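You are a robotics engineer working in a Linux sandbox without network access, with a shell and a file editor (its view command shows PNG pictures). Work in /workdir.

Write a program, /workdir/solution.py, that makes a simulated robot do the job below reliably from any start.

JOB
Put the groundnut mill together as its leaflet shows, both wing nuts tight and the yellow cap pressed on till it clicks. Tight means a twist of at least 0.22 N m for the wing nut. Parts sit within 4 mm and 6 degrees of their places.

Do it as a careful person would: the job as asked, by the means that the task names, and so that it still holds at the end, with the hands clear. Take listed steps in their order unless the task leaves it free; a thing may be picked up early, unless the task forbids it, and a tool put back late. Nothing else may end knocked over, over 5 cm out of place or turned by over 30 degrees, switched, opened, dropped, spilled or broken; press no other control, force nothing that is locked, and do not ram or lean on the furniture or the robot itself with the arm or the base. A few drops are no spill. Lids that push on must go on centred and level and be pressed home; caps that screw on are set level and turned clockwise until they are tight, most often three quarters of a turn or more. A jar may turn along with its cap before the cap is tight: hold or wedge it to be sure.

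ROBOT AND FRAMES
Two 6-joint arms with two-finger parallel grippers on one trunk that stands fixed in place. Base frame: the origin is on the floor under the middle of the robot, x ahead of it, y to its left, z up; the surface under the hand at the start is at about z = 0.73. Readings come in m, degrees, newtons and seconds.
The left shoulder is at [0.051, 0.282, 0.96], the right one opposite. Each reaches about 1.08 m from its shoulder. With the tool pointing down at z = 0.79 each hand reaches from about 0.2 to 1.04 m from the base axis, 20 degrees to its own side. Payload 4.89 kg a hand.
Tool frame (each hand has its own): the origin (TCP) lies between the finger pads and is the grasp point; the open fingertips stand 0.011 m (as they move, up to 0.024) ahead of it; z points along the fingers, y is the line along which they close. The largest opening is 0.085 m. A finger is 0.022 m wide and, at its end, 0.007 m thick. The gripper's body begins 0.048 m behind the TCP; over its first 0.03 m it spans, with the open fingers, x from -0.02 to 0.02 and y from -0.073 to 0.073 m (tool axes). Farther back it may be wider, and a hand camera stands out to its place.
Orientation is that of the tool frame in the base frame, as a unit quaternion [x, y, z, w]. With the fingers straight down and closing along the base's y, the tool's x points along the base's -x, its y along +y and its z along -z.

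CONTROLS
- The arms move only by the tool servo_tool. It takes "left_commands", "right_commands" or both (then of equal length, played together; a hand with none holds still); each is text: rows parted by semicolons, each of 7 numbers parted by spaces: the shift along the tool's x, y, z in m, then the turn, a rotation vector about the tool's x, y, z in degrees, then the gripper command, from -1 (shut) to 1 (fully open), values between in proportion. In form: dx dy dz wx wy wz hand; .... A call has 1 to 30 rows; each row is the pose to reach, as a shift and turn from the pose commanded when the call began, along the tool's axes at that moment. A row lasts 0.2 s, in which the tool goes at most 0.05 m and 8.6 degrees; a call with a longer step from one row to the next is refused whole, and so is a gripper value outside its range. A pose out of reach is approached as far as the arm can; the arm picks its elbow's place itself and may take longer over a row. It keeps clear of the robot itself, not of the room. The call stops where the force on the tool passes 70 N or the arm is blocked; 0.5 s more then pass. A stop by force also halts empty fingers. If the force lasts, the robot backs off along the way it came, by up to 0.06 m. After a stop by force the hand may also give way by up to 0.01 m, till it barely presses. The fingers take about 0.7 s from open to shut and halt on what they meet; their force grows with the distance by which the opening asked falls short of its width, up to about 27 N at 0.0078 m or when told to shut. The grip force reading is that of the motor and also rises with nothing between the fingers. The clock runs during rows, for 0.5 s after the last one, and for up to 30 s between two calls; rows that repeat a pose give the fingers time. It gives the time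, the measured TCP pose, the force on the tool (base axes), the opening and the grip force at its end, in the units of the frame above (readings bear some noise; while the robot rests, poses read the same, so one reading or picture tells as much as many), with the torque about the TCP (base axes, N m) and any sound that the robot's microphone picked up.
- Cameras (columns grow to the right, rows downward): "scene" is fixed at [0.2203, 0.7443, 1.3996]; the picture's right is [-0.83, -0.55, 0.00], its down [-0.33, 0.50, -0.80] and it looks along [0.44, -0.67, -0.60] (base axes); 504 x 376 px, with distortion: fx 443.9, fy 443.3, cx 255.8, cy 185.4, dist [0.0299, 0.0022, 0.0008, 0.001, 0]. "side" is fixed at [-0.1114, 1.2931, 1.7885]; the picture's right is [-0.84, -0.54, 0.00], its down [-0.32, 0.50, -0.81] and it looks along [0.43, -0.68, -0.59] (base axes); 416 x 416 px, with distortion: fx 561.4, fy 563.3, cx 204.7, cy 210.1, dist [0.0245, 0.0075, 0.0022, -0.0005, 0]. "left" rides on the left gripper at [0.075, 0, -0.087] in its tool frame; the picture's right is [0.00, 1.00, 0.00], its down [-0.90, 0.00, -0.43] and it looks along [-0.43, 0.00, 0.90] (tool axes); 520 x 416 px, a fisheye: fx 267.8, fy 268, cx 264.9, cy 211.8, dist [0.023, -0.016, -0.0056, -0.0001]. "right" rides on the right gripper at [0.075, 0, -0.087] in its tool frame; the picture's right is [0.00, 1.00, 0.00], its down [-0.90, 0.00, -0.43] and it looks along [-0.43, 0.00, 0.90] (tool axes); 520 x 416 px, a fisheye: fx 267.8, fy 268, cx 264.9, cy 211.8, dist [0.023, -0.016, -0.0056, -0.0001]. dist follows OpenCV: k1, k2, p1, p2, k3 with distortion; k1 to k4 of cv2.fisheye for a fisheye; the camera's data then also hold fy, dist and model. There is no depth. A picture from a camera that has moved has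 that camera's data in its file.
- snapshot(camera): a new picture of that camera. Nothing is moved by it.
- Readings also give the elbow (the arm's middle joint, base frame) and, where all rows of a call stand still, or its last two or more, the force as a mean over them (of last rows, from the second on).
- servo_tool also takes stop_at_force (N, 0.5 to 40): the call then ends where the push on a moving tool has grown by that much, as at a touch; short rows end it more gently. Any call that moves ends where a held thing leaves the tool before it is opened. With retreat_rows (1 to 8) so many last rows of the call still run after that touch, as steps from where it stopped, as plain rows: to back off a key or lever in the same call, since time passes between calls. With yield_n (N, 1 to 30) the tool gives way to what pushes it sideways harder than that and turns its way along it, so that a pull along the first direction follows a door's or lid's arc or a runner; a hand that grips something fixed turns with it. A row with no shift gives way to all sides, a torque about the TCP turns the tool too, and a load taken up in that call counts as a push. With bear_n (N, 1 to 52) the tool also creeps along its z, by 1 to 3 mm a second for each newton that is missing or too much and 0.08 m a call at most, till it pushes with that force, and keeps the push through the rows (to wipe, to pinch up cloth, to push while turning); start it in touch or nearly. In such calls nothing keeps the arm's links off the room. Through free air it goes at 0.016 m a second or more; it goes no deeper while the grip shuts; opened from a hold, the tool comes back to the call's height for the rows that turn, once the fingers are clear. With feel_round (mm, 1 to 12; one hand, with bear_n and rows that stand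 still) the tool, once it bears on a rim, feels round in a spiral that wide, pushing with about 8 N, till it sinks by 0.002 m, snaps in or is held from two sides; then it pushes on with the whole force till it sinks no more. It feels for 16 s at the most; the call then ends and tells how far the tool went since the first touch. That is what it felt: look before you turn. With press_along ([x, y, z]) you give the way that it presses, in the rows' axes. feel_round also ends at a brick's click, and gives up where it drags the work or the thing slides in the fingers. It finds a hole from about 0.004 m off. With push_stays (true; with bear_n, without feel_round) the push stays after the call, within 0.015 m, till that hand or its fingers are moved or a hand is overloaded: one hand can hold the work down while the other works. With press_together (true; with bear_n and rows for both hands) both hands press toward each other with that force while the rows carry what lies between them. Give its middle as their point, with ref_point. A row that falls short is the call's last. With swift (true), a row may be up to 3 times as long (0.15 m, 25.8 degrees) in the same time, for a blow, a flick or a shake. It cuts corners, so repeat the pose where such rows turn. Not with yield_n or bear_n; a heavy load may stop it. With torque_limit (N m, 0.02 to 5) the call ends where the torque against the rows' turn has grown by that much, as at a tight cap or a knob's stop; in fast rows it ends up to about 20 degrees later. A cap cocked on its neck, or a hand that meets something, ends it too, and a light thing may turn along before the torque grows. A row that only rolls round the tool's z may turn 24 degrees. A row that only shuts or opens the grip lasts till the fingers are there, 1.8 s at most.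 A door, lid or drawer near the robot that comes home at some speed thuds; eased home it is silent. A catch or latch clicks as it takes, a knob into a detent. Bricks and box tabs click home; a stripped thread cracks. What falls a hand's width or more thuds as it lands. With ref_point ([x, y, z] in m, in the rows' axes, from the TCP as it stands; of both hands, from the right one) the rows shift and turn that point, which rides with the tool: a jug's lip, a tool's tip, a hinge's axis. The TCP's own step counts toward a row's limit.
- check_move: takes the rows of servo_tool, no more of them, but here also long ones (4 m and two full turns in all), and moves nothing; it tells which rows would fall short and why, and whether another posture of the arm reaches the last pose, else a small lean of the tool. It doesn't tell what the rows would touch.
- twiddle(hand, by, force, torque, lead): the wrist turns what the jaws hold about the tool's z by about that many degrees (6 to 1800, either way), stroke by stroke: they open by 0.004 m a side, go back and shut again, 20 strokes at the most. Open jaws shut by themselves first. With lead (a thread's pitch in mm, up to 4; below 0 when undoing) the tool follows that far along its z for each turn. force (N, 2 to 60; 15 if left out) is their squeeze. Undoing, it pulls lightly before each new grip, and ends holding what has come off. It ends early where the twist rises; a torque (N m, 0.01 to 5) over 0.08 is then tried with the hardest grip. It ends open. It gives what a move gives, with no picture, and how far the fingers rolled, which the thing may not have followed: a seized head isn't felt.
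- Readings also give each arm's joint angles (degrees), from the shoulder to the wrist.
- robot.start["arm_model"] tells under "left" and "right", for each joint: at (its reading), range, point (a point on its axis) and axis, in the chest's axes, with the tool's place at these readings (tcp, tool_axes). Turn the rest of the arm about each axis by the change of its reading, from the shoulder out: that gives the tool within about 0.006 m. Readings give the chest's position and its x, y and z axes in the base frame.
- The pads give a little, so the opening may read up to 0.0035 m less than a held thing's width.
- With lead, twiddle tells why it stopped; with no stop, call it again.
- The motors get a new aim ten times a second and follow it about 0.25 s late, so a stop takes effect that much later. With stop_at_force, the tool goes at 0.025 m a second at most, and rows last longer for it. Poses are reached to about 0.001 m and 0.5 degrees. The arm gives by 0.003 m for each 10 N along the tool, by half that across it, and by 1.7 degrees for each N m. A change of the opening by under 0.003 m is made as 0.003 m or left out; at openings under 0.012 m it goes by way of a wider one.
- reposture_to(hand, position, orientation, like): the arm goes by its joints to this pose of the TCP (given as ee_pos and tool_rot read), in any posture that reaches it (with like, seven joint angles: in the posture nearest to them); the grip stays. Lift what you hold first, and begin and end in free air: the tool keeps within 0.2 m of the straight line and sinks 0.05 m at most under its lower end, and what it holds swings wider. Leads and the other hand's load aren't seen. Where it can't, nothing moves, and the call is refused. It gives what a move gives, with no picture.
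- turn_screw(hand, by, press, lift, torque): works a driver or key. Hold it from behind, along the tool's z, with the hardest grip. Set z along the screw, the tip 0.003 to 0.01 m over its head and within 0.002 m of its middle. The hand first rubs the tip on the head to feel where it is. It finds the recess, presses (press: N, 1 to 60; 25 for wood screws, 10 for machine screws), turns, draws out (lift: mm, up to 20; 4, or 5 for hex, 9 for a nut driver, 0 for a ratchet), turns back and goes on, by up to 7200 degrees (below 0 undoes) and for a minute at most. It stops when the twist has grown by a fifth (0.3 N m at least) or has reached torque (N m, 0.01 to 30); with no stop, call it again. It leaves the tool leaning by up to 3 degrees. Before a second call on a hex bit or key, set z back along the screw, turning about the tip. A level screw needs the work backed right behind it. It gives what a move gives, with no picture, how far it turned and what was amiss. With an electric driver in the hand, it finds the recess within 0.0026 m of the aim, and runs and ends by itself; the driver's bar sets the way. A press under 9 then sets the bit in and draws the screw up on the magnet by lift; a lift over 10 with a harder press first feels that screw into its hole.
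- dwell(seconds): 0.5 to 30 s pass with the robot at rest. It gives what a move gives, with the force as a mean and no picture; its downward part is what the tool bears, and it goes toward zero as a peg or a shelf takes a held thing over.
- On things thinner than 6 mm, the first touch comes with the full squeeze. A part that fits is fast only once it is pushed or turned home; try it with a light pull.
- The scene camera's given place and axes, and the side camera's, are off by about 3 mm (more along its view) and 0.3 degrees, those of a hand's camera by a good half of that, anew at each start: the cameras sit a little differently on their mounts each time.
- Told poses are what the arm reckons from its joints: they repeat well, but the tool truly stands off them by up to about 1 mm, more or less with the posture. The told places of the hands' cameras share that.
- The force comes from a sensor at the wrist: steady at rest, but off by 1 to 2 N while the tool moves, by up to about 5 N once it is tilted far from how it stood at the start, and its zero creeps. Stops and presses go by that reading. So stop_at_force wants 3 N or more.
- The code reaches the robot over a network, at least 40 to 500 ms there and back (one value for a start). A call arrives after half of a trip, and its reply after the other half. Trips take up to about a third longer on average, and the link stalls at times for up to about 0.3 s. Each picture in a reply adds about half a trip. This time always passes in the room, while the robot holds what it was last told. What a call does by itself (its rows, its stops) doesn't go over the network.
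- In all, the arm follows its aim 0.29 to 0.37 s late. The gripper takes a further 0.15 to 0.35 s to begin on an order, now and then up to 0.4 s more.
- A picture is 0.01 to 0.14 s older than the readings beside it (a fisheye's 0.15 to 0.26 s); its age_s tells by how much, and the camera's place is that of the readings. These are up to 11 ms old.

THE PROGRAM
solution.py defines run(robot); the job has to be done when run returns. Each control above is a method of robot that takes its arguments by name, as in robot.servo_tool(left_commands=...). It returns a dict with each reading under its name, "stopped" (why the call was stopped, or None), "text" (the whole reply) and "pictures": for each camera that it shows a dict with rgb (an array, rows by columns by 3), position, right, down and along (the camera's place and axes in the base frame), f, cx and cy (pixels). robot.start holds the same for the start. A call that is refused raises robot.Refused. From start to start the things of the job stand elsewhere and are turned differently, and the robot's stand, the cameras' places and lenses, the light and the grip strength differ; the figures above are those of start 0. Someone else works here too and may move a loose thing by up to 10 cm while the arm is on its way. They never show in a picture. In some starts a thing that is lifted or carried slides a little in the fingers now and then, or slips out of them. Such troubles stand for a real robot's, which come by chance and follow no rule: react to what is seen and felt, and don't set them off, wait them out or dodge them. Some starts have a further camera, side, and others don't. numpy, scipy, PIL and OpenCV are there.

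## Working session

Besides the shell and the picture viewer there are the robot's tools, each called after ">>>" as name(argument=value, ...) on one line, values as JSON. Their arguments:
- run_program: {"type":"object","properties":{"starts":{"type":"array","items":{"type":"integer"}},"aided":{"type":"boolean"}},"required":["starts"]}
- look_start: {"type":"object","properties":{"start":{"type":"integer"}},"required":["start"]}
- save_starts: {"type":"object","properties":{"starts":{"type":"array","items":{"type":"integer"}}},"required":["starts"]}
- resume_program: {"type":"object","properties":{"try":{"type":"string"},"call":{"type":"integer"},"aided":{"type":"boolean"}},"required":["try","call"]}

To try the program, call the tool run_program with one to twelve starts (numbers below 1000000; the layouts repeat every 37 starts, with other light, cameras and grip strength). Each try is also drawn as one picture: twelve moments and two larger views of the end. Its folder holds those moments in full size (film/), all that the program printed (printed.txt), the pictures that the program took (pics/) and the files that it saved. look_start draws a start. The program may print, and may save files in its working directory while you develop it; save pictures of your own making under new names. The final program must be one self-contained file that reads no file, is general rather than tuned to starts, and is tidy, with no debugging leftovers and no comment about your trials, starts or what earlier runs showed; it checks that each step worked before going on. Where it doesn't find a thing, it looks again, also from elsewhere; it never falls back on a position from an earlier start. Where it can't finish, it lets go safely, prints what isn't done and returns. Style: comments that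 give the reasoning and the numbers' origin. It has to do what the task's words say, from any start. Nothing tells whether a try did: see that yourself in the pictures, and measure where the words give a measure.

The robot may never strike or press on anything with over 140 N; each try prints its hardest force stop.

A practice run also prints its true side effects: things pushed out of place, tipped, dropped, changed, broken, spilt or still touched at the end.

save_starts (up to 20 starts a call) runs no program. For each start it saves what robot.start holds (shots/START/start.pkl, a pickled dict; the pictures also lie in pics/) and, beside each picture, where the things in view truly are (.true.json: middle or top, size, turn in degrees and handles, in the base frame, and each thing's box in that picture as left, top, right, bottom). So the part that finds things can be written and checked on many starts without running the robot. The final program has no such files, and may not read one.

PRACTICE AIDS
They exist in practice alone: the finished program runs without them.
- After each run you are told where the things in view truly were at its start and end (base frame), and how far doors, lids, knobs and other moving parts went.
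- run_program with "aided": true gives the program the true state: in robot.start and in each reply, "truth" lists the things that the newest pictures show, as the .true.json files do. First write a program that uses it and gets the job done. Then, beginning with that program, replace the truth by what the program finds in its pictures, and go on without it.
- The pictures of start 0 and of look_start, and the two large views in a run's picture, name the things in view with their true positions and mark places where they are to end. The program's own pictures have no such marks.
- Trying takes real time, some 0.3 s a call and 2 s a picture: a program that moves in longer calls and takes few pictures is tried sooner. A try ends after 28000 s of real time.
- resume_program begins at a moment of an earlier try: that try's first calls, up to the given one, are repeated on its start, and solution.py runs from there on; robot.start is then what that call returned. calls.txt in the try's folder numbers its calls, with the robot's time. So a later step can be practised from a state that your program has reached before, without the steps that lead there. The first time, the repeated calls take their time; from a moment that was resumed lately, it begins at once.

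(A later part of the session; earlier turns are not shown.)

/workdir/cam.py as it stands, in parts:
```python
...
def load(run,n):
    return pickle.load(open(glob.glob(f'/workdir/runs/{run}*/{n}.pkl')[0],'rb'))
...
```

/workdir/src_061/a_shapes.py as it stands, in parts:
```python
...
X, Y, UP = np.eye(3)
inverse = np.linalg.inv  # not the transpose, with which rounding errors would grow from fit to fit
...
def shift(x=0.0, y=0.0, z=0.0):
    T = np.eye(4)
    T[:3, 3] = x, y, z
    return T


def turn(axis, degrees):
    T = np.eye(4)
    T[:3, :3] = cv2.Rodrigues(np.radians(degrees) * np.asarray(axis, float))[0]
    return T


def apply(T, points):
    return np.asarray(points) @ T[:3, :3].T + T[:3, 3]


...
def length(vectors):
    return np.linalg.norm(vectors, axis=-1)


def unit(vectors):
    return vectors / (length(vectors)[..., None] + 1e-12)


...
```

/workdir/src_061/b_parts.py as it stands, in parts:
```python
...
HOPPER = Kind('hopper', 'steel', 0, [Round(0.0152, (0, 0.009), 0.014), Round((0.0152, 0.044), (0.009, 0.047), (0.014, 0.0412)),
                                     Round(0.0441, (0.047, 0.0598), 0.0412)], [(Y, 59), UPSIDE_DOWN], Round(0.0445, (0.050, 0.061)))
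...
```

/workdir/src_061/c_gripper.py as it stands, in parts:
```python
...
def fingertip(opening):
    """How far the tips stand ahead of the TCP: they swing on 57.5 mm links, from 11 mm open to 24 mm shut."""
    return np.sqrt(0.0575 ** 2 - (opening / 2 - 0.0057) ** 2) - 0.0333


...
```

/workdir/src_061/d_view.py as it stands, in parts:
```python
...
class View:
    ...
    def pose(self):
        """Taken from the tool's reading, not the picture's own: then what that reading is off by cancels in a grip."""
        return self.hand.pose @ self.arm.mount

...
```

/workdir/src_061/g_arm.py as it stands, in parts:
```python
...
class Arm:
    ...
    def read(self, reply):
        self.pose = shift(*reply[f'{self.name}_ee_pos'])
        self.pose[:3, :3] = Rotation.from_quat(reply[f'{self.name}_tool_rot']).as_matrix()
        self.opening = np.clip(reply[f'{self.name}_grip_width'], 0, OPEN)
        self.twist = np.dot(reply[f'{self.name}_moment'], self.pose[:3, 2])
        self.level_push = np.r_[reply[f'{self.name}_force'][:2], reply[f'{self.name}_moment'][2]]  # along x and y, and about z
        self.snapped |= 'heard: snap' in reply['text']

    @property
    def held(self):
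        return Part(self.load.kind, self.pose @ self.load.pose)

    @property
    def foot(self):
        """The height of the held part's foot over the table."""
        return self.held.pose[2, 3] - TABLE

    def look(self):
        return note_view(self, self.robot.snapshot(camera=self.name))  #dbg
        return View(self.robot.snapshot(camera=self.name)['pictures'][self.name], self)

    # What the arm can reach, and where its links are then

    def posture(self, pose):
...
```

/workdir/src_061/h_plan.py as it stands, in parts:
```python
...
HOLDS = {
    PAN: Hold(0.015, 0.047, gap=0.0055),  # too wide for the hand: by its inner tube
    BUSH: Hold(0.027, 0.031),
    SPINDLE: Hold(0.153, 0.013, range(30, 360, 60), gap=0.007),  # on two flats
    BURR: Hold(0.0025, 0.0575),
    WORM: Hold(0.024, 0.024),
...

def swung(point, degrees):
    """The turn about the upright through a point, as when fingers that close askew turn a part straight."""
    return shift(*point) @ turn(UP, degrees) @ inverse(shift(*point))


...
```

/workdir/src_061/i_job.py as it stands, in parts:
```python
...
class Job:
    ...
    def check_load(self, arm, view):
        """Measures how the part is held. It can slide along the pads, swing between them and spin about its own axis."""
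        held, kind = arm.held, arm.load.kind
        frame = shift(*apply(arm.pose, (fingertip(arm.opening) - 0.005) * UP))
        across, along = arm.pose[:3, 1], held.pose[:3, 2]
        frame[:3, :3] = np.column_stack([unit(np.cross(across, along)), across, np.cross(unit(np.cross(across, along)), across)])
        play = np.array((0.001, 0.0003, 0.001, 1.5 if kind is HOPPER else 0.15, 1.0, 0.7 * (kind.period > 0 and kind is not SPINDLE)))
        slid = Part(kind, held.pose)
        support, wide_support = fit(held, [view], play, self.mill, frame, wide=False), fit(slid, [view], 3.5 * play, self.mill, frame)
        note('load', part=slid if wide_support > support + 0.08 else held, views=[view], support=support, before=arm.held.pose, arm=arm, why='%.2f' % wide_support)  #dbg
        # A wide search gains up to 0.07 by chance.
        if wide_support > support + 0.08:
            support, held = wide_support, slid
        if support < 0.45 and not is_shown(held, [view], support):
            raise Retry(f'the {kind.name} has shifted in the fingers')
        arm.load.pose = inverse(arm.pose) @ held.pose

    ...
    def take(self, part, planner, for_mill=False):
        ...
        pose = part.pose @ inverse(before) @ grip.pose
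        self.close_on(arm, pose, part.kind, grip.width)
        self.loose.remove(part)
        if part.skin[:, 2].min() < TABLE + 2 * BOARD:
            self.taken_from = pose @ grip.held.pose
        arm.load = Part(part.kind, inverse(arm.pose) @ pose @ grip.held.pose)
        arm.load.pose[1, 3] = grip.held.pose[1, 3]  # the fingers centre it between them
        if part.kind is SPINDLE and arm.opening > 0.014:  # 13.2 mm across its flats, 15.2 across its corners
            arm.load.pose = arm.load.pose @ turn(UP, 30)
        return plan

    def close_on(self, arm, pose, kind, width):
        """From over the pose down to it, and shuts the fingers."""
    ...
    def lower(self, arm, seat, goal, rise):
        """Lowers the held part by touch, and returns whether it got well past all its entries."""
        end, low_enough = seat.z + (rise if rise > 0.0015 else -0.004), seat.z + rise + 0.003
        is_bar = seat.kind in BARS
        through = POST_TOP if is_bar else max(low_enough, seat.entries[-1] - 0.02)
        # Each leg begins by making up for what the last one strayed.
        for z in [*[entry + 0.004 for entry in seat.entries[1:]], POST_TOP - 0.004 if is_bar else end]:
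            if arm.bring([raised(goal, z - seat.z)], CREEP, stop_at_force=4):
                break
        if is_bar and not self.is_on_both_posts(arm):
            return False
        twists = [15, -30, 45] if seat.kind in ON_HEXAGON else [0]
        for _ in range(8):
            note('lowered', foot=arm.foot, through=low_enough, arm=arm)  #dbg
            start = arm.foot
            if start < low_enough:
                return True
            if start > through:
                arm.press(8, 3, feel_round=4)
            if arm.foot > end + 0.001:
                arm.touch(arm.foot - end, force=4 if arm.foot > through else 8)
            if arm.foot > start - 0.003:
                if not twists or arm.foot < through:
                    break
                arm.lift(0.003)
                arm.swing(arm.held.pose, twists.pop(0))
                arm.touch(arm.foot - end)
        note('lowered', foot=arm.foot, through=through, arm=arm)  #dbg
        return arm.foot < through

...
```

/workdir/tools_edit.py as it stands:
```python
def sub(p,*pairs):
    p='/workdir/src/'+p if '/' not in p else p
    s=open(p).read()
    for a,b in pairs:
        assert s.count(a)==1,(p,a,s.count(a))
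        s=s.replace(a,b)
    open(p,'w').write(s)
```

```bash
cd /workdir; cat > e1.py <<'EOF'
from tools_edit import sub
sub('h_plan.py',
('''def swung(point, degrees):
    """The turn about the upright through a point, as when fingers that close askew turn a part straight."""
    return shift(*point) @ turn(UP, degrees) @ inverse(shift(*point))
''','''def swung(point, degrees, axis=UP):
    """The turn about an axis through a point, as when fingers that close askew turn a part straight."""
    return shift(*point) @ turn(unit(axis), degrees) @ inverse(shift(*point))
'''))
sub('i_job.py',
("""        frame = shift(*apply(arm.pose, (fingertip(arm.opening) - 0.005) * UP))
""","""        frame = shift(*apply(arm.pose, arm.pinch))
"""),
("1.5 if kind is HOPPER else 0.15, 1.0,","0.15, 1.0,"),
("""            arm.load.pose = arm.load.pose @ turn(UP, 30)
""","""            arm.load.pose = arm.load.pose @ turn(UP, 30)
        if grip.width == HOLDS[HOPPER].width:  # pads that lean across its curved rim raise its far side by 2 to 4 degrees
            arm.load.pose = swung(arm.pinch, 2.7, np.cross(arm.load.middle - arm.pinch, arm.load.pose[:3, 2])) @ arm.load.pose
"""),
("""            if start < low_enough:
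                return True
""","""            if start < low_enough:
                return True
            if length((arm.held.pose - goal)[:2, 3]) > 0.009:  # it gives way in the fingers, and the hand follows it
                break
"""))
sub('g_arm.py',
('''    @property
    def foot(self):
''','''    @property
    def pinch(self):
        """Where the pads bear on a part, in the tool frame."""
        return (fingertip(self.opening) - 0.005) * UP

    @property
    def foot(self):
'''))
EOF
python3 e1.py; python3 build.py; python3 -c "
for s in (511,479,481,482,483,484,485,486): print(s,s%37)"
```

```text
2448 lines
511 30
479 35
481 0
482 1
483 2
484 3
485 4
486 5
```

>>> run_program(starts=[474,479,481,482,483,484,485,486], aided=true)

```text
start 474: the program ran to its end; ended at 2928 s after 1289 calls; force stops 0; side effects: none; picture: runs/063_start474/film.png
truly, at the start (base frame, m): mill base middle [0.733, 0.231, 0.823], turned -90.0 degrees; paste pan middle [0.806, 0.472, 0.747], turned -97.0 degrees; spindle bush middle [0.836, 0.218, 0.748], turned 125.0 degrees; mill spindle middle [0.748, 0.015, 0.843], turned -93.0 degrees; grinding burr middle [0.521, 0.451, 0.737], turned -173.0 degrees; feed worm middle [0.719, 0.523, 0.75], turned 10.0 degrees; post spacer middle [0.837, 0.319, 0.762], turned -126.0 degrees; post spacer middle [0.696, 0.363, 0.762], turned 132.0 degrees; post spacer middle [0.819, -0.007, 0.762], turned 36.0 degrees; post spacer middle [0.87, 0.02, 0.762], turned 138.0 degrees; grinding plate middle [0.591, 0.212, 0.736], turned 98.0 degrees; mill hopper middle [0.631, 0.476, 0.76], turned -102.0 degrees; mill bridge middle [0.498, 0.238, 0.736], turned -101.0 degrees; mill crank middle [0.785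, 0.112, 0.759], turned -3.0 degrees; wing nut middle [0.569, 0.333, 0.739], turned -5.0 degrees; wing nut middle [0.49, 0.043, 0.739], turned 29.0 degrees
truly, at the end (base frame, m): mill base middle [0.732, 0.232, 0.823], turned -91.0 degrees; paste pan middle [0.731, 0.232, 0.761], turned -138.0 degrees; spindle bush middle [0.78, 0.282, 0.758], turned 141.0 degrees; mill spindle middle [0.732, 0.23, 0.845], turned -95.0 degrees; grinding burr middle [0.732, 0.23, 0.791], turned 141.0 degrees; feed worm middle [0.732, 0.23, 0.819], turned -39.0 degrees; post spacer middle [0.73, 0.163, 0.853], turned -142.0 degrees; post spacer middle [0.73, 0.164, 0.776], turned 115.0 degrees; post spacer middle [0.734, 0.3, 0.853], turned 74.0 degrees; post spacer middle [0.733, 0.299, 0.776], turned 157.0 degrees; grinding plate middle [0.732, 0.232, 0.814], turned 89.0 degrees; mill hopper middle [0.732, 0.232, 0.841], turned -117.0 degrees; mill bridge middle [0.732, 0.231, 0.891], turned -91.0 degrees; mill crank middle [0.728, 0.187, 0.949], turned -95.0 degrees; wing nut middle [0.733, 0.3, 0.906], turned -46.0 degrees; wing nut middle [0.731, 0.164, 0.906], turned 19.0 degrees
Trying again: the bush is not where it was.
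Trying again: the bush slipped out of the fingers.
Trying again: the bush slipped out of the fingers.
Trying again: the pan does not go in.
Trying again: the pan does not go in.
Trying again: the cap slipped out of the fingers.
Trying again: the cap is not in its seat.
Trying again: the cap is not to be seen.
Trying again: the cap is not where it was.
Trying again: the cap is not to be seen.
Trying again: the cap is not to be seen.
Trying again: the cap is not to be seen.
Trying again: the cap is not to be seen.
Not done, because the cap is not to be seen. Still to mount: cap

start 479: the program ran to its end; ended at 1542 s after 623 calls; force stops 0; side effects: none; picture: runs/063_start479/film.png
truly, at the start (base frame, m): mill base middle [0.827, 0.158, 0.823], turned 123.0 degrees; paste pan middle [0.813, 0.354, 0.747], turned -79.0 degrees; spindle bush middle [0.826, 0.487, 0.748], turned 92.0 degrees; mill spindle middle [0.796, -0.028, 0.843], turned -89.0 degrees; grinding burr middle [0.526, 0.438, 0.737], turned 0.0 degrees; feed worm middle [0.722, 0.413, 0.75], turned -84.0 degrees; post spacer middle [0.918, 0.003, 0.762], turned 157.0 degrees; post spacer middle [0.664, 0.204, 0.762], turned 58.0 degrees; post spacer middle [0.88, -0.03, 0.762], turned -13.0 degrees; post spacer middle [0.778, -0.081, 0.774], turned 68.0 degrees; grinding plate middle [0.644, 0.161, 0.736], turned -75.0 degrees; mill hopper middle [0.635, 0.421, 0.76], turned -95.0 degrees; mill bridge middle [0.549, 0.204, 0.736], turned -94.0 degrees; mill crank middle [0.532, -0.125, 0.759], turned 83.0 degrees; wing nut middle [0.667, 0.012, 0.739], turned -69.0 degrees; wing nut middle [0.659, -0.057, 0.739], turned 177.0 degrees
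truly, at the end (base frame, m): mill base middle [0.827, 0.158, 0.823], turned 123.0 degrees; paste pan middle [0.826, 0.157, 0.761], turned -91.0 degrees; spindle bush middle [0.827, 0.158, 0.767], turned 81.0 degrees; mill spindle middle [0.827, 0.157, 0.852], turned -116.0 degrees; grinding burr middle [0.827, 0.157, 0.798], turned 3.0 degrees; feed worm middle [0.827, 0.157, 0.826], turned -117.0 degrees; post spacer middle [0.79, 0.214, 0.853], turned 145.0 degrees; post spacer middle [0.864, 0.101, 0.776], turned 44.0 degrees; post spacer middle [0.864, 0.101, 0.853], turned -25.0 degrees; post spacer middle [0.79, 0.215, 0.776], turned 77.0 degrees; grinding plate middle [0.827, 0.158, 0.814], turned -57.0 degrees; mill hopper middle [0.826, 0.158, 0.841], turned -123.0 degrees; mill bridge middle [0.827, 0.158, 0.891], turned -57.0 degrees; mill crank middle [0.803, 0.193, 0.952], turned 124.0 degrees; wing nut middle [0.789, 0.215, 0.906], turned -81.0 degrees; wing nut middle [0.864, 0.101, 0.906], turned 171.0 degrees
Trying again: the burr is not where it was.
The mill is together.

start 481: the program ran to its end; ended at 1603 s after 591 calls; force stops 0; side effects: none; picture: runs/063_start481/film.png
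truly, at the start (base frame, m): mill base middle [0.756, 0.148, 0.823], turned -89.0 degrees; paste pan middle [0.822, 0.354, 0.747], turned -29.0 degrees; spindle bush middle [0.891, 0.162, 0.748], turned 90.0 degrees; mill spindle middle [0.81, -0.058, 0.843], turned -95.0 degrees; grinding burr middle [0.559, 0.392, 0.737], turned -104.0 degrees; feed worm middle [0.512, 0.303, 0.75], turned -180.0 degrees; post spacer middle [0.504, -0.05, 0.762], turned -5.0 degrees; post spacer middle [0.775, -0.16, 0.762], turned -173.0 degrees; post spacer middle [0.915, -0.046, 0.762], turned -109.0 degrees; post spacer middle [0.707, -0.099, 0.762], turned 104.0 degrees; grinding plate middle [0.637, 0.149, 0.736], turned -89.0 degrees; mill hopper middle [0.668, 0.352, 0.76], turned -89.0 degrees; mill bridge middle [0.539, 0.077, 0.736], turned 72.0 degrees; mill crank middle [0.596, -0.092, 0.759], turned 1.0 degrees; wing nut middle [0.908, 0.077, 0.739], turned -84.0 degrees; wing nut middle [0.521, -0.146, 0.739], turned 160.0 degrees
truly, at the end (base frame, m): mill base middle [0.756, 0.148, 0.823], turned -89.0 degrees; paste pan middle [0.756, 0.148, 0.761], turned -42.0 degrees; spindle bush middle [0.756, 0.148, 0.767], turned 94.0 degrees; mill spindle middle [0.756, 0.148, 0.852], turned -90.0 degrees; grinding burr middle [0.756, 0.148, 0.799], turned -150.0 degrees; feed worm middle [0.756, 0.148, 0.826], turned 144.0 degrees; post spacer middle [0.757, 0.079, 0.776], turned 22.0 degrees; post spacer middle [0.755, 0.216, 0.853], turned -141.0 degrees; post spacer middle [0.757, 0.08, 0.853], turned -93.0 degrees; post spacer middle [0.754, 0.216, 0.776], turned 133.0 degrees; grinding plate middle [0.756, 0.148, 0.814], turned -89.0 degrees; mill hopper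 middle [0.756, 0.147, 0.841], turned -102.0 degrees; mill bridge middle [0.756, 0.147, 0.891], turned 91.0 degrees; mill crank middle [0.756, 0.191, 0.952], turned 90.0 degrees; wing nut middle [0.754, 0.216, 0.906], turned -107.0 degrees; wing nut middle [0.757, 0.08, 0.906], turned 155.0 degrees
The mill is together.

start 482: the program ran to its end; ended at 1341 s after 577 calls; force stops 0; side effects: none; picture: runs/063_start482/film.png
truly, at the start (base frame, m): mill base middle [0.799, 0.258, 0.823], turned 59.0 degrees; paste pan middle [0.83, 0.467, 0.747], turned 14.0 degrees; spindle bush middle [0.582, 0.365, 0.748], turned -87.0 degrees; mill spindle middle [0.842, 0.043, 0.843], turned -102.0 degrees; grinding burr middle [0.586, 0.49, 0.737], turned -98.0 degrees; feed worm middle [0.549, 0.104, 0.75], turned -135.0 degrees; post spacer middle [0.667, 0.126, 0.762], turned -109.0 degrees; post spacer middle [0.686, 0.235, 0.746], turned 87.0 degrees; post spacer middle [0.674, -0.063, 0.762], turned 21.0 degrees; post spacer middle [0.896, -0.061, 0.762], turned -19.0 degrees; grinding plate middle [0.631, 0.192, 0.736], turned -92.0 degrees; mill hopper middle [0.695, 0.465, 0.76], turned -17.0 degrees; mill bridge middle [0.544, 0.242, 0.736], turned -84.0 degrees; mill crank middle [0.608, -0.003, 0.759], turned -91.0 degrees; wing nut middle [0.722, 0.088, 0.739], turned 100.0 degrees; wing nut middle [0.539, 0.043, 0.739], turned -7.0 degrees
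truly, at the end (base frame, m): mill base middle [0.799, 0.259, 0.823], turned 59.0 degrees; paste pan middle [0.799, 0.259, 0.761], turned -2.0 degrees; spindle bush middle [0.799, 0.259, 0.767], turned -94.0 degrees; mill spindle middle [0.799, 0.258, 0.852], turned -121.0 degrees; grinding burr middle [0.799, 0.259, 0.799], turned -121.0 degrees; feed worm middle [0.798, 0.259, 0.826], turned -120.0 degrees; post spacer middle [0.833, 0.317, 0.776], turned -93.0 degrees; post spacer middle [0.764, 0.2, 0.776], turned -40.0 degrees; post spacer middle [0.764, 0.2, 0.853], turned 36.0 degrees; post spacer middle [0.834, 0.317, 0.853], turned 40.0 degrees; grinding plate middle [0.799, 0.258, 0.814], turned -121.0 degrees; mill hopper middle [0.799, 0.258, 0.841], turned -31.0 degrees; mill bridge middle [0.799, 0.258, 0.891], turned -121.0 degrees; mill crank middle [0.776, 0.221, 0.952], turned -121.0 degrees; wing nut middle [0.834, 0.317, 0.906], turned 90.0 degrees; wing nut middle [0.764, 0.2, 0.906], turned -16.0 degrees
The mill is together.

start 483: the program ran to its end; ended at 2386 s after 1023 calls; force stops 0; side effects: none; picture: runs/063_start483/film.png
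truly, at the start (base frame, m): mill base middle [0.699, 0.171, 0.823], turned -87.0 degrees; paste pan middle [0.786, 0.415, 0.747], turned 176.0 degrees; spindle bush middle [0.84, 0.294, 0.748], turned 41.0 degrees; mill spindle middle [0.75, -0.03, 0.843], turned -90.0 degrees; grinding burr middle [0.455, 0.358, 0.737], turned -124.0 degrees; feed worm middle [0.534, 0.394, 0.75], turned -45.0 degrees; post spacer middle [0.557, 0.165, 0.762], turned 7.0 degrees; post spacer middle [0.685, -0.102, 0.762], turned -167.0 degrees; post spacer middle [0.81, 0.102, 0.762], turned 71.0 degrees; post spacer middle [0.864, -0.045, 0.762], turned -118.0 degrees; grinding plate middle [0.579, 0.208, 0.736], turned -90.0 degrees; mill hopper middle [0.633, 0.438, 0.76], turned -86.0 degrees; mill bridge middle [0.494, 0.176, 0.736], turned -93.0 degrees; mill crank middle [0.501, 0.035, 0.759], turned 144.0 degrees; wing nut middle [0.543, -0.038, 0.739], turned 168.0 degrees; wing nut middle [0.594, -0.071, 0.739], turned 88.0 degrees
truly, at the end (base frame, m): mill base middle [0.699, 0.171, 0.823], turned -87.0 degrees; paste pan middle [0.699, 0.17, 0.761], turned 149.0 degrees; spindle bush middle [0.699, 0.171, 0.767], turned 29.0 degrees; mill spindle middle [0.699, 0.171, 0.852], turned -91.0 degrees; grinding burr middle [0.699, 0.171, 0.798], turned -146.0 degrees; feed worm middle [0.699, 0.171, 0.826], turned -86.0 degrees; post spacer middle [0.703, 0.103, 0.776], turned 8.0 degrees; post spacer middle [0.695, 0.239, 0.776], turned -149.0 degrees; post spacer middle [0.702, 0.103, 0.853], turned 74.0 degrees; post spacer middle [0.695, 0.239, 0.853], turned -100.0 degrees; grinding plate middle [0.699, 0.171, 0.814], turned -87.0 degrees; mill hopper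 middle [0.699, 0.171, 0.841], turned -114.0 degrees; mill bridge middle [0.699, 0.171, 0.891], turned -87.0 degrees; mill crank middle [0.891, 0.209, 0.774], turned -174.0 degrees; wing nut middle [0.695, 0.239, 0.906], turned 165.0 degrees; wing nut middle [0.703, 0.103, 0.906], turned 60.0 degrees
Trying again: the wing nut slipped out of the fingers.
Trying again: the crank slipped out of the fingers.
Trying again: the crank is not to be seen.
Trying again: the crank is not to be seen.
Trying again: the crank is not to be seen.
Trying again: the crank is not to be seen.
Trying again: the crank is not to be seen.
Trying again: the crank is not to be seen.
Trying again: the crank is not to be seen.
Not done, because the crank is not to be seen. Still to mount: crank, cap

start 484: the program ran to its end; ended at 1586 s after 637 calls; force stops 0; side effects: none; picture: runs/063_start484/film.png
truly, at the start (base frame, m): mill base middle [0.768, 0.185, 0.823], turned -93.0 degrees; paste pan middle [0.842, 0.38, 0.747], turned -62.0 degrees; spindle bush middle [0.891, 0.146, 0.748], turned -41.0 degrees; mill spindle middle [0.804, -0.037, 0.843], turned -88.0 degrees; grinding burr middle [0.552, 0.414, 0.737], turned -126.0 degrees; feed worm middle [0.53, -0.002, 0.75], turned 28.0 degrees; post spacer middle [0.619, 0.247, 0.762], turned 33.0 degrees; post spacer middle [0.653, 0.194, 0.762], turned -8.0 degrees; post spacer middle [0.911, 0.027, 0.762], turned 127.0 degrees; post spacer middle [0.844, -0.035, 0.774], turned -111.0 degrees; grinding plate middle [0.62, 0.245, 0.736], turned -89.0 degrees; mill hopper middle [0.666, 0.434, 0.76], turned 170.0 degrees; mill bridge middle [0.55, 0.175, 0.736], turned -90.0 degrees; mill crank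 middle [0.635, 0.041, 0.759], turned 174.0 degrees; wing nut middle [0.607, 0.094, 0.739], turned -17.0 degrees; wing nut middle [0.688, -0.082, 0.739], turned -32.0 degrees
truly, at the end (base frame, m): mill base middle [0.768, 0.185, 0.823], turned -93.0 degrees; paste pan middle [0.767, 0.185, 0.761], turned -80.0 degrees; spindle bush middle [0.768, 0.185, 0.767], turned -44.0 degrees; mill spindle middle [0.768, 0.185, 0.852], turned -91.0 degrees; grinding burr middle [0.769, 0.185, 0.799], turned -156.0 degrees; feed worm middle [0.769, 0.184, 0.826], turned 29.0 degrees; post spacer middle [0.764, 0.117, 0.776], turned 19.0 degrees; post spacer middle [0.772, 0.253, 0.776], turned -1.0 degrees; post spacer middle [0.772, 0.253, 0.853], turned 137.0 degrees; post spacer middle [0.764, 0.117, 0.853], turned -100.0 degrees; grinding plate middle [0.768, 0.185, 0.814], turned -93.0 degrees; mill hopper middle [0.768, 0.185, 0.841], turned 154.0 degrees; mill bridge middle [0.768, 0.185, 0.891], turned -93.0 degrees; mill crank middle [0.767, 0.141, 0.952], turned -91.0 degrees; wing nut middle [0.764, 0.117, 0.906], turned -47.0 degrees; wing nut middle [0.772, 0.253, 0.906], turned -29.0 degrees
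Trying again: the worm is not where it was.
The mill is together.

start 485: the program ran to its end; ended at 1390 s after 593 calls; force stops 0; side effects: none; picture: runs/063_start485/film.png
truly, at the start (base frame, m): mill base middle [0.798, 0.169, 0.823], turned -93.0 degrees; paste pan middle [0.919, 0.357, 0.747], turned 175.0 degrees; spindle bush middle [0.828, 0.4, 0.748], turned -90.0 degrees; mill spindle middle [0.804, -0.047, 0.843], turned -93.0 degrees; grinding burr middle [0.587, 0.444, 0.737], turned -144.0 degrees; feed worm middle [0.936, 0.131, 0.75], turned 74.0 degrees; post spacer middle [0.63, 0.187, 0.762], turned 7.0 degrees; post spacer middle [0.66, 0.123, 0.762], turned -27.0 degrees; post spacer middle [0.873, 0.05, 0.762], turned 17.0 degrees; post spacer middle [0.909, 0.055, 0.762], turned 57.0 degrees; grinding plate middle [0.685, 0.175, 0.736], turned -90.0 degrees; mill hopper middle [0.72, 0.347, 0.76], turned -120.0 degrees; mill bridge middle [0.6, 0.175, 0.736], turned -90.0 degrees; mill crank middle [0.666, -0.025, 0.759], turned 78.0 degrees; wing nut middle [0.912, -0.049, 0.739], turned 148.0 degrees; wing nut middle [0.557, -0.024, 0.739], turned 120.0 degrees
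truly, at the end (base frame, m): mill base middle [0.798, 0.169, 0.823], turned -93.0 degrees; paste pan middle [0.797, 0.168, 0.761], turned 158.0 degrees; spindle bush middle [0.797, 0.169, 0.767], turned -115.0 degrees; mill spindle middle [0.798, 0.17, 0.852], turned -94.0 degrees; grinding burr middle [0.798, 0.169, 0.799], turned -155.0 degrees; feed worm middle [0.797, 0.17, 0.826], turned 87.0 degrees; post spacer middle [0.801, 0.237, 0.776], turned 27.0 degrees; post spacer middle [0.795, 0.101, 0.776], turned -29.0 degrees; post spacer middle [0.794, 0.102, 0.853], turned 14.0 degrees; post spacer middle [0.801, 0.237, 0.853], turned 69.0 degrees; grinding plate middle [0.797, 0.169, 0.814], turned -93.0 degrees; mill hopper middle [0.798, 0.169, 0.841], turned -136.0 degrees; mill bridge middle [0.798, 0.169, 0.891], turned -93.0 degrees; mill crank middle [0.8, 0.214, 0.952], turned 86.0 degrees; wing nut middle [0.801, 0.237, 0.906], turned -171.0 degrees; wing nut middle [0.794, 0.101, 0.906], turned 99.0 degrees
The mill is together.

start 486: the program ran to its end; ended at 1660 s after 751 calls; force stops 0; side effects: none; picture: runs/063_start486/film.png
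truly, at the start (base frame, m): mill base middle [0.811, 0.141, 0.823], turned -90.0 degrees; paste pan middle [0.905, 0.39, 0.747], turned 19.0 degrees; spindle bush middle [0.875, 0.279, 0.748], turned -54.0 degrees; mill spindle middle [0.873, -0.036, 0.843], turned -82.0 degrees; grinding burr middle [0.618, 0.428, 0.737], turned -171.0 degrees; feed worm middle [0.735, 0.311, 0.75], turned -83.0 degrees; post spacer middle [0.552, 0.057, 0.762], turned -14.0 degrees; post spacer middle [0.949, 0.22, 0.762], turned -36.0 degrees; post spacer middle [0.634, 0.205, 0.762], turned -154.0 degrees; post spacer middle [0.639, 0.109, 0.739], turned 141.0 degrees; grinding plate middle [0.685, 0.175, 0.736], turned -90.0 degrees; mill hopper middle [0.723, 0.424, 0.76], turned -77.0 degrees; mill bridge middle [0.579, 0.227, 0.736], turned -80.0 degrees; mill crank middle [0.644, -0.001, 0.759], turned -70.0 degrees; wing nut middle [0.575, -0.084, 0.739], turned 85.0 degrees; wing nut middle [0.715, 0.004, 0.739], turned 143.0 degrees
truly, at the end (base frame, m): mill base middle [0.811, 0.141, 0.823], turned -90.0 degrees; paste pan middle [0.811, 0.142, 0.761], turned 4.0 degrees; spindle bush middle [0.811, 0.141, 0.767], turned -67.0 degrees; mill spindle middle [0.811, 0.141, 0.852], turned -91.0 degrees; grinding burr middle [0.811, 0.142, 0.799], turned 148.0 degrees; feed worm middle [0.811, 0.141, 0.826], turned -91.0 degrees; post spacer middle [0.81, 0.073, 0.853], turned 0.0 degrees; post spacer middle [0.811, 0.21, 0.853], turned -44.0 degrees; post spacer middle [0.812, 0.209, 0.776], turned -140.0 degrees; post spacer middle [0.81, 0.074, 0.776], turned -140.0 degrees; grinding plate middle [0.811, 0.142, 0.814], turned -90.0 degrees; mill hopper middle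 [0.812, 0.141, 0.841], turned -94.0 degrees; mill bridge middle [0.812, 0.141, 0.891], turned -90.0 degrees; mill crank middle [0.81, 0.098, 0.952], turned -91.0 degrees; wing nut middle [0.811, 0.209, 0.906], turned 76.0 degrees; wing nut middle [0.811, 0.073, 0.906], turned 120.0 degrees
Trying again: the plate slipped out of the fingers.
Trying again: the plate is not where it was.
The mill is together.
```

```bash
cd /workdir; grep -E "PLAN|RETRY|SEATED|TOPPLED|LOWERED|NUDGE|STEP|LOAD|REFIT (bush|cap)|^ +bush|^ +cap" runs/063_start474/log.txt | cut -c1-215 | head -75
```

```text
   0.0 STEP 0 survey 0 bush
          bush [0.8353 0.2192 0.7477] lean 0 ERR [-0.7  1.2 -0.3] tilt 0/0.0
          cap [0.5742 0.0285 0.7386] lean 0 
  88.5 STEP 54 advance 0 bush
  88.5 PLAN bush [0.8353 0.2192 0.7477] left cost 0.7/0.7 tilt 0->0 roll 35->34 rise 0.000 goal [0.7326 0.2321 0.749 ]  cpu 33
 136.9 PLAN bush [0.8353 0.2192 0.7477] left cost 0.0/0.0 tilt 0->0 roll 35->35 rise 0.000 goal [0.7325 0.2318 0.749 ]  cpu 34
 144.0 REFIT bush [0.8344 0.218  0.7477] sup 0.04 moved [-0.9 -1.2  0. ] rot [0. 0. 0.] ERR [ -5.6 -59.   -0.3] tilt 0/0.0 [27] cpu 34
 144.0 RETRY  why the bush is not where it was  cpu 34
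 144.0 STEP 64 recover 0 bush
          cap [0.5742 0.0285 0.7386] lean 0 
          bush [0.8392 0.2786 0.7477] lean 0 ERR [-0.8  1.6 -0.3] tilt 0/0.0
 227.9 STEP 116 advance 0 bush
 227.9 PLAN bush [0.8392 0.2786 0.7477] left cost 0.8/0.9 tilt 0->0 roll 121->124 rise 0.000 goal [0.7321 0.2318 0.749 ]  cpu 45
 258.6 PLAN bush [0.8392 0.2786 0.7477] left cost 0.1/0.1 tilt 0->0 roll -104->-115 rise 0.000 goal [0.7324 0.2319 0.749 ]  cpu 46
 268.0 REFIT bush [0.8396 0.2785 0.7477] sup 0.45 moved [ 0.4 -0.1  0. ] rot [0. 0. 0.] ERR [-0.4  1.5 -0.3] tilt 0/0.0 [54] cpu 46
 281.0 RETRY  why the bush slipped out of the fingers  cpu 47
 281.0 STEP 133 recover 0 bush
          cap [0.5742 0.0285 0.7386] lean 0 
          bush [0.794  0.2575 0.7477] lean 0 ERR [-11.   -1.5  -1.3] tilt 45/0.0
 365.1 STEP 185 advance 0 bush
 365.1 PLAN bush [0.794  0.2575 0.7477] left cost 1.2/1.3 tilt 0->0 roll -163->-116 rise 0.000 goal [0.7326 0.2319 0.749 ]  cpu 57
 393.3 PLAN bush [0.794  0.2575 0.7477] left cost 0.5/0.5 tilt 0->0 roll 2->-26 rise 0.000 goal [0.7325 0.2317 0.749 ]  cpu 58
 402.2 REFIT bush [0.7916 0.2587 0.7477] sup 0.45 moved [-2.5  1.3  0. ] rot [0. 0. 0.] ERR [-13.4  -0.3  -1.3] tilt 45/0.0 [81] cpu 58
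 415.9 LOAD bush [0.7334 0.2316 0.799 ] sup 0.31 moved [-0.6 -0.1  0.7] rot [ 0.  -0.2  0. ] ERR [-10.6   5.6  -2. ] tilt 45/0.5 why 0.29 [82] cpu 58
 420.1 LOWERED  foot 0.0477 through 0.022  cpu 58
 427.5 RETRY  why the bush slipped out of the fingers  cpu 58
 427.5 STEP 206 recover 0 bush
 437.4 SEATED bush [0.7325 0.2293 0.7622] sup 0.22 moved [ 0.1 -2.3 -4.5] rot [0. 0. 0.] ERR [ -6.5   2.3 -25.8] tilt 81/0.0 colour 0.656 through 0.1317 [83, 84] cpu 58
 437.4 SEATED bush [0.7334 0.2326 0.7759] sup 0.23 moved [1.  1.  9.2] rot [-4.5  3.2  0.1] ERR [ -5.6   5.6 -12.1] tilt 81/5.5 colour 0.7119 through 0.0938 [83, 84] cpu 59
 437.4 STEP 211 advance 1 pan
 437.4 PLAN pan [0.806  0.4731 0.7469] left cost 0.0/0.0 tilt 0->0 roll 31->34 rise 0.000 goal [0.7324 0.2316 0.744 ]  cpu 59
 462.4 LOAD pan [0.7315 0.2302 0.8132] sup 0.49 moved [ 0.4  0.  -0.8] rot [-0.  -1.1 -0. ] ERR [-0.5  1.2  0.2] tilt 3/1.3 why 0.57 [86] cpu 60
 466.2 LOWERED  foot 0.0559 through 0.017  cpu 60
 484.8 LOWERED  foot 0.0492 through 0.017  cpu 60
 497.8 LOWERED  foot 0.0507 through 0.017  cpu 60
 516.4 LOWERED  foot 0.0477 through 0.017  cpu 60
 535.0 LOWERED  foot 0.0455 through 0.024  cpu 60
 535.0 NUDGE  why [1. 1. 1.] [0.4 0.4 0.5]  cpu 60
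 538.0 LOAD pan [0.7203 0.2239 0.8106] sup 0.24 moved [ 0.9 -0.1 -0.1] rot [  0.1 -10.    0. ] ERR [-1.7  0.9 -6.4] tilt 35/10.1 why 0.36 [87] cpu 60
 541.7 LOWERED  foot 0.063 through 0.017  cpu 60
 562.6 LOWERED  foot 0.0486 through 0.017  cpu 60
 585.2 LOWERED  foot 0.0482 through 0.017  cpu 60
 603.9 LOWERED  foot 0.0452 through 0.024  cpu 60
 603.9 NUDGE  why [ 1.  1. -1.] [0.8 0.8 0. ]  cpu 60
 606.9 LOAD pan [0.7391 0.2423 0.8153] sup 0.13 moved [-4.7 -0.1 -7.3] rot [-0.2 -4.3 -0. ] ERR [-0.9  0.3 -1.7] tilt 9/4.1 why 0.41 [88] cpu 60
 606.9 RETRY  why the pan does not go in  cpu 60
 606.9 STEP 249 recover 1 pan
 649.8 REFIT bush [0.7339 0.2366 0.7667] sup 0.30 moved [2.1 4.1 0. ] rot [0. 0. 0.] ERR [-38.1 -36.4   8.7] tilt 79/0.0 [89, 90] cpu 60
 649.8 SEATED pan [0.7312 0.2314 0.761 ] sup 0.08 moved [-0.6 -1.1  0.2] rot [ 0.  0. -0.] ERR [ -75.8 -242.6   14. ] tilt 0/0.0 colour 0.0 through 0.5533 [89, 90] cpu 61
 649.8 SEATED pan [0.7292 0.2329 0.7903] sup 0.10 moved [-2.6  0.5 29.4] rot [-0.8 -6.   0. ] ERR [ -77.8 -241.1   43.3] tilt 0/6.0 colour 0.0009 through 0.4975 [89, 90] cpu 61
          bush [0.732  0.2327 0.7667] lean 0 ERR [-40.  -40.3   8.7] tilt 79/0.0
          cap [0.5742 0.0285 0.7386] lean 0 
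 731.9 STEP 312 advance 1 pan
 731.9 PLAN pan [0.8055 0.4732 0.7469] left cost 1.8/1.8 tilt 0->0 roll -14->-27 rise 0.000 goal [0.732  0.2327 0.744 ]  cpu 69
 758.3 REFIT bush [0.7355 0.2297 0.7667] sup 0.29 moved [ 3.5 -2.6  0. ] rot [0. 0. 0.] ERR [-36.5 -43.3   8.7] tilt 79/0.0 [115, 116] cpu 70
 758.3 PLAN pan [0.8055 0.4732 0.7469] left cost 1.1/1.1 tilt 0->0 roll -14->-26 rise 0.000 goal [0.7321 0.2323 0.744 ]  cpu 70
 782.9 LOAD pan [0.7318 0.2327 0.8105] sup 0.58 moved [ 0.4  0.1 -0.5] rot [-0.1 -0.1 -0. ] ERR [-0.2  1.7  0.5] tilt 0/0.2 why 0.57 [118] cpu 70
 789.3 LOWERED  foot 0.037 through 0.017  cpu 71
 797.1 LOWERED  foot 0.0294 through 0.017  cpu 71
 810.9 LOWERED  foot 0.0262 through 0.017  cpu 71
 826.2 LOWERED  foot 0.0229 through 0.017  cpu 71
 827.5 LOWERED  foot 0.023 through 0.024  cpu 71
 841.5 REFIT bush [0.7321 0.2285 0.7667] sup 0.32 moved [-0.2 -4.2  0. ] rot [0. 0. 0.] ERR [-40.9 -46.5   8.7] tilt 79/0.0 [119, 120] cpu 71
 841.5 SEATED pan [0.7311 0.2326 0.7688] sup 0.45 moved [-1.2 -0.1  7.9] rot [ 0.  0. -0.] ERR [ 0.1  0.6 -9.2] tilt 9/0.0 colour 0.7525 through 0.2368 [119, 120] cpu 71
 841.5 STEP 346 advance 1 pan
 841.5 PLAN pan [0.7311 0.2326 0.7688] left cost 0.8/0.8 tilt 0->0 roll -57->-56 rise 0.000 goal [0.7323 0.2327 0.744 ]  cpu 71
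 868.8 LOAD pan [0.7329 0.2304 0.8157] sup 0.14 moved [-2.1 -0.1 -6.6] rot [-1.3  4.5  0. ] ERR [-0.1 -0.6 -1.3] tilt 5/4.7 why 0.44 [122] cpu 72
 875.4 LOWERED  foot 0.0359 through 0.017  cpu 72
 886.0 LOWERED  foot 0.0288 through 0.017  cpu 72
 905.2 LOWERED  foot 0.0255 through 0.017  cpu 72
 919.9 LOWERED  foot 0.0249 through 0.017  cpu 72
 926.5 LOWERED  foot 0.0244 through 0.024  cpu 72
 926.5 NUDGE  why [-0.6    -0.1333 -0.7   ] [-0.24   -0.0533 -0.35  ]  cpu 72
 931.0 LOAD pan [0.7334 0.232  0.8136] sup 0.24 moved [-0.5  0.1 -3.7] rot [ 0.8  7.5 -0.1] ERR [-0.6  1.   0.6] tilt 8/7.6 why 0.55 [123] cpu 72
 937.6 LOWERED  foot 0.0353 through 0.017  cpu 72
```

```bash
cd /workdir; grep -n -E "PLAN crank" -A22 runs/063_start483/log.txt | cut -c1-230 | head -40; grep -E "SURVEY|STEP.*recover" runs/063_start483/log.txt | cut -c1-120
```

```text
718:1447.2 PLAN crank [0.501  0.0344 0.759 ] left cost 0.0/0.2 tilt 0->0 roll 82->11 rise 0.000 goal [0.6993 0.171  0.924 ]  cpu 73
719-1454.4    . 606 l 17 [0.535  0.0103 0.9973] roll 82.3 tilt 0.1 w 0.0384 F [0.0, 0.6, 1.5] tw 0.01 [] 
720-1457.2    . 607 l 10 [0.5352 0.0089 0.7978] roll 81.9 tilt 0.4 w 0.0384 F [0.0, 0.0, 2.0] tw -0.00 [] 
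721-1457.2 REFIT crank [0.5025 0.0348 0.759 ] sup 0.52 moved [1.5 0.4 0. ] rot [0.  0.  0.1] ERR [ 1.5 -0.2  0. ] yaw -0.2 tilt 0/0.0 [122] cpu 73
722-1459.8    . 609 l 6 [0.5358 0.0102 0.7979] roll 82.3 tilt 0.2 w 0.0384 F [0.3, -0.2, 1.4] tw -0.01 [] 
723-1462.7    . 610 l 10 [0.537  0.0102 0.7623] roll 82.2 tilt 0.2 w 0.0384 F [-0.3, -0.1, 1.4] tw -0.00 ['stop_at_force'] 
724-1464.8    . 611 l 4 [0.5368 0.0101 0.7624] roll 82.2 tilt 0.3 w 0.0257 F [-0.7, -0.2, 1.4] tw 0.00 [] 
725-1466.7    . 612 l 4 [0.5368 0.0102 0.7743] roll 82.4 tilt 0.5 w 0.0257 F [0.2, 0.3, -0.8] tw 0.01 [] 
726-1472.7    . 613 l 27 [0.7006 0.1713 0.9948] roll 10.7 tilt 0.2 w 0.0000 F [-0.1, -0.4, 1.2] tw -0.00 [] ['heard: thud', 'stopped in row 27 (left hand): the held thing left the tool; the commanded pose is now the measured one']
727-1475.2    . 614 l 4 [0.7007 0.1716 0.9948] roll 10.8 tilt 0.2 w 0.0399 F [0.0, -0.2, 1.1] tw 0.02 [] 
728-1475.2 RETRY  why the crank slipped out of the fingers  cpu 73
729-1475.2 STEP 614 recover 14 crank
730-1477.3    . 615 l 6 [0.7005 0.1716 1.0501] roll 10.8 tilt 0.2 w 0.0399 F [-0.2, -0.4, 0.7] tw 0.01 [] 
731-1482.4    . 616 l 18 [0.6486 0.5    1.0497] roll -20.9 tilt 0.3 w 0.0850 F [0.6, -0.3, 0.9] tw -0.01 [] 
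732-1484.3    . 618 l 3 [0.6886 0.5003 1.0501] roll -19.3 tilt 0.5 w 0.0850 F [-0.3, 0.3, 1.2] tw -0.00 [] 
733-1487.3    . 620 l 9 [0.7885 0.4805 1.0499] roll -16.3 tilt 14.9 w 0.0850 F [-0.5, 1.2, 1.0] tw -0.01 [] 
734-1489.2    . 622 l 3 [0.8283 0.4802 1.0499] roll -15.3 tilt 14.9 w 0.0850 F [-0.8, 0.2, 1.2] tw -0.01 [] 
735-1493.5    . 624 l 15 [0.7275 0.3806 1.0497] roll 71.7 tilt 0.3 w 0.0850 F [0.7, 1.0, 0.9] tw 0.00 [] 
736-1495.6    . 626 l 4 [0.7684 0.38   1.0493] roll 72.1 tilt 0.3 w 0.0850 F [-0.9, 0.0, 0.9] tw 0.01 [] 
737-1499.7    . 628 l 14 [0.809  0.2408 1.0508] roll 153.9 tilt 0.2 w 0.0850 F [-0.4, 0.8, 1.3] tw 0.01 [] 
738-1501.6    . 630 l 3 [0.8479 0.2397 1.0497] roll 153.2 tilt 0.2 w 0.0850 F [0.1, 0.0, 1.9] tw 0.00 [] 
739-1507.7    . 632 l 24 [0.7688 0.2007 1.0507] roll 7.0 tilt 14.8 w 0.0850 F [0.0, 0.4, 1.0] tw -0.01 [] 
740-1509.6    . 634 l 3 [0.8082 0.2006 1.0497] roll 6.7 tilt 15.1 w 0.0850 F [-0.4, 0.5, 2.4] tw -0.02 [] 
  94.1 SURVEY  [1, 2, 3, 4] cpu 2
 785.1 STEP 326 recover 12 wing nut
 874.9 SURVEY  [81, 82, 83, 84] cpu 57
1475.2 STEP 614 recover 14 crank
1564.2 SURVEY  [123, 124, 125, 126] cpu 74
1564.2 STEP 666 recover 14 crank
1696.4 SURVEY  [149, 150, 151, 152] cpu 99
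1696.4 STEP 725 recover 14 crank
1830.5 SURVEY  [175, 176, 177, 178] cpu 127
1830.5 STEP 784 recover 14 crank
1962.0 SURVEY  [201, 202, 203, 204] cpu 152
1962.0 STEP 843 recover 14 crank
2096.1 SURVEY  [227, 228, 229, 230] cpu 177
2096.1 STEP 903 recover 14 crank
2228.1 SURVEY  [253, 254, 255, 256] cpu 203
2228.1 STEP 962 recover 14 crank
2359.9 SURVEY  [279, 280, 281, 282] cpu 227
```

```bash
cd /workdir; cat t_a.py; python3 t_a.py 063_start483:131,132,133,129,155,157
```

```text
from dev import *
import sys
def show(run,ids,name='a',parts=None,n=3):
    ims=[]
    for i in ids:
        v=view_of(run,i); im=np.ascontiguousarray(v.rgb.clip(0,255).astype(np.uint8))
        for p in (parts or {}).get(i,[]):
            e=Edges(p,[v])
            for u in v.project(e.points)[::2]: cv2.circle(im,tuple(np.round(u).astype(int)),0,(0,255,0),-1)
        ims.append(im[::-1,::-1])
    return ims
def last_parts(run,ids):
    out={}
    for r in records(run):
        if r['part'] and r['tag'] in('toppled','refit','load','seated'):
            for i in r['views']: out[i]=[Part(BYNAME[r['part'][0]],r['part'][1])]
    return out
if __name__=='__main__':
    ims=[]
    for a in sys.argv[1:]:
        run,ids=a.split(':'); ids=list(map(int,ids.split(',')))
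        ims+=show(run,ids,parts=last_parts(run,ids))
    save('a',tile(ims,3))
```

```bash
cd /workdir; wc -l src/*.py; ls runs | tail -12
```

```text
   226 src/a_shapes.py
    43 src/b_parts.py
    77 src/c_gripper.py
   254 src/d_view.py
   263 src/e_find.py
    38 src/f_stereo.py
   351 src/g_arm.py
   297 src/h_plan.py
   750 src/i_job.py
   149 src/y_debug.py
  2448 total
062_start474
062_start475
062_start476
062_start478
063_start474
063_start479
063_start481
063_start482
063_start483
063_start484
063_start485
063_start486
```

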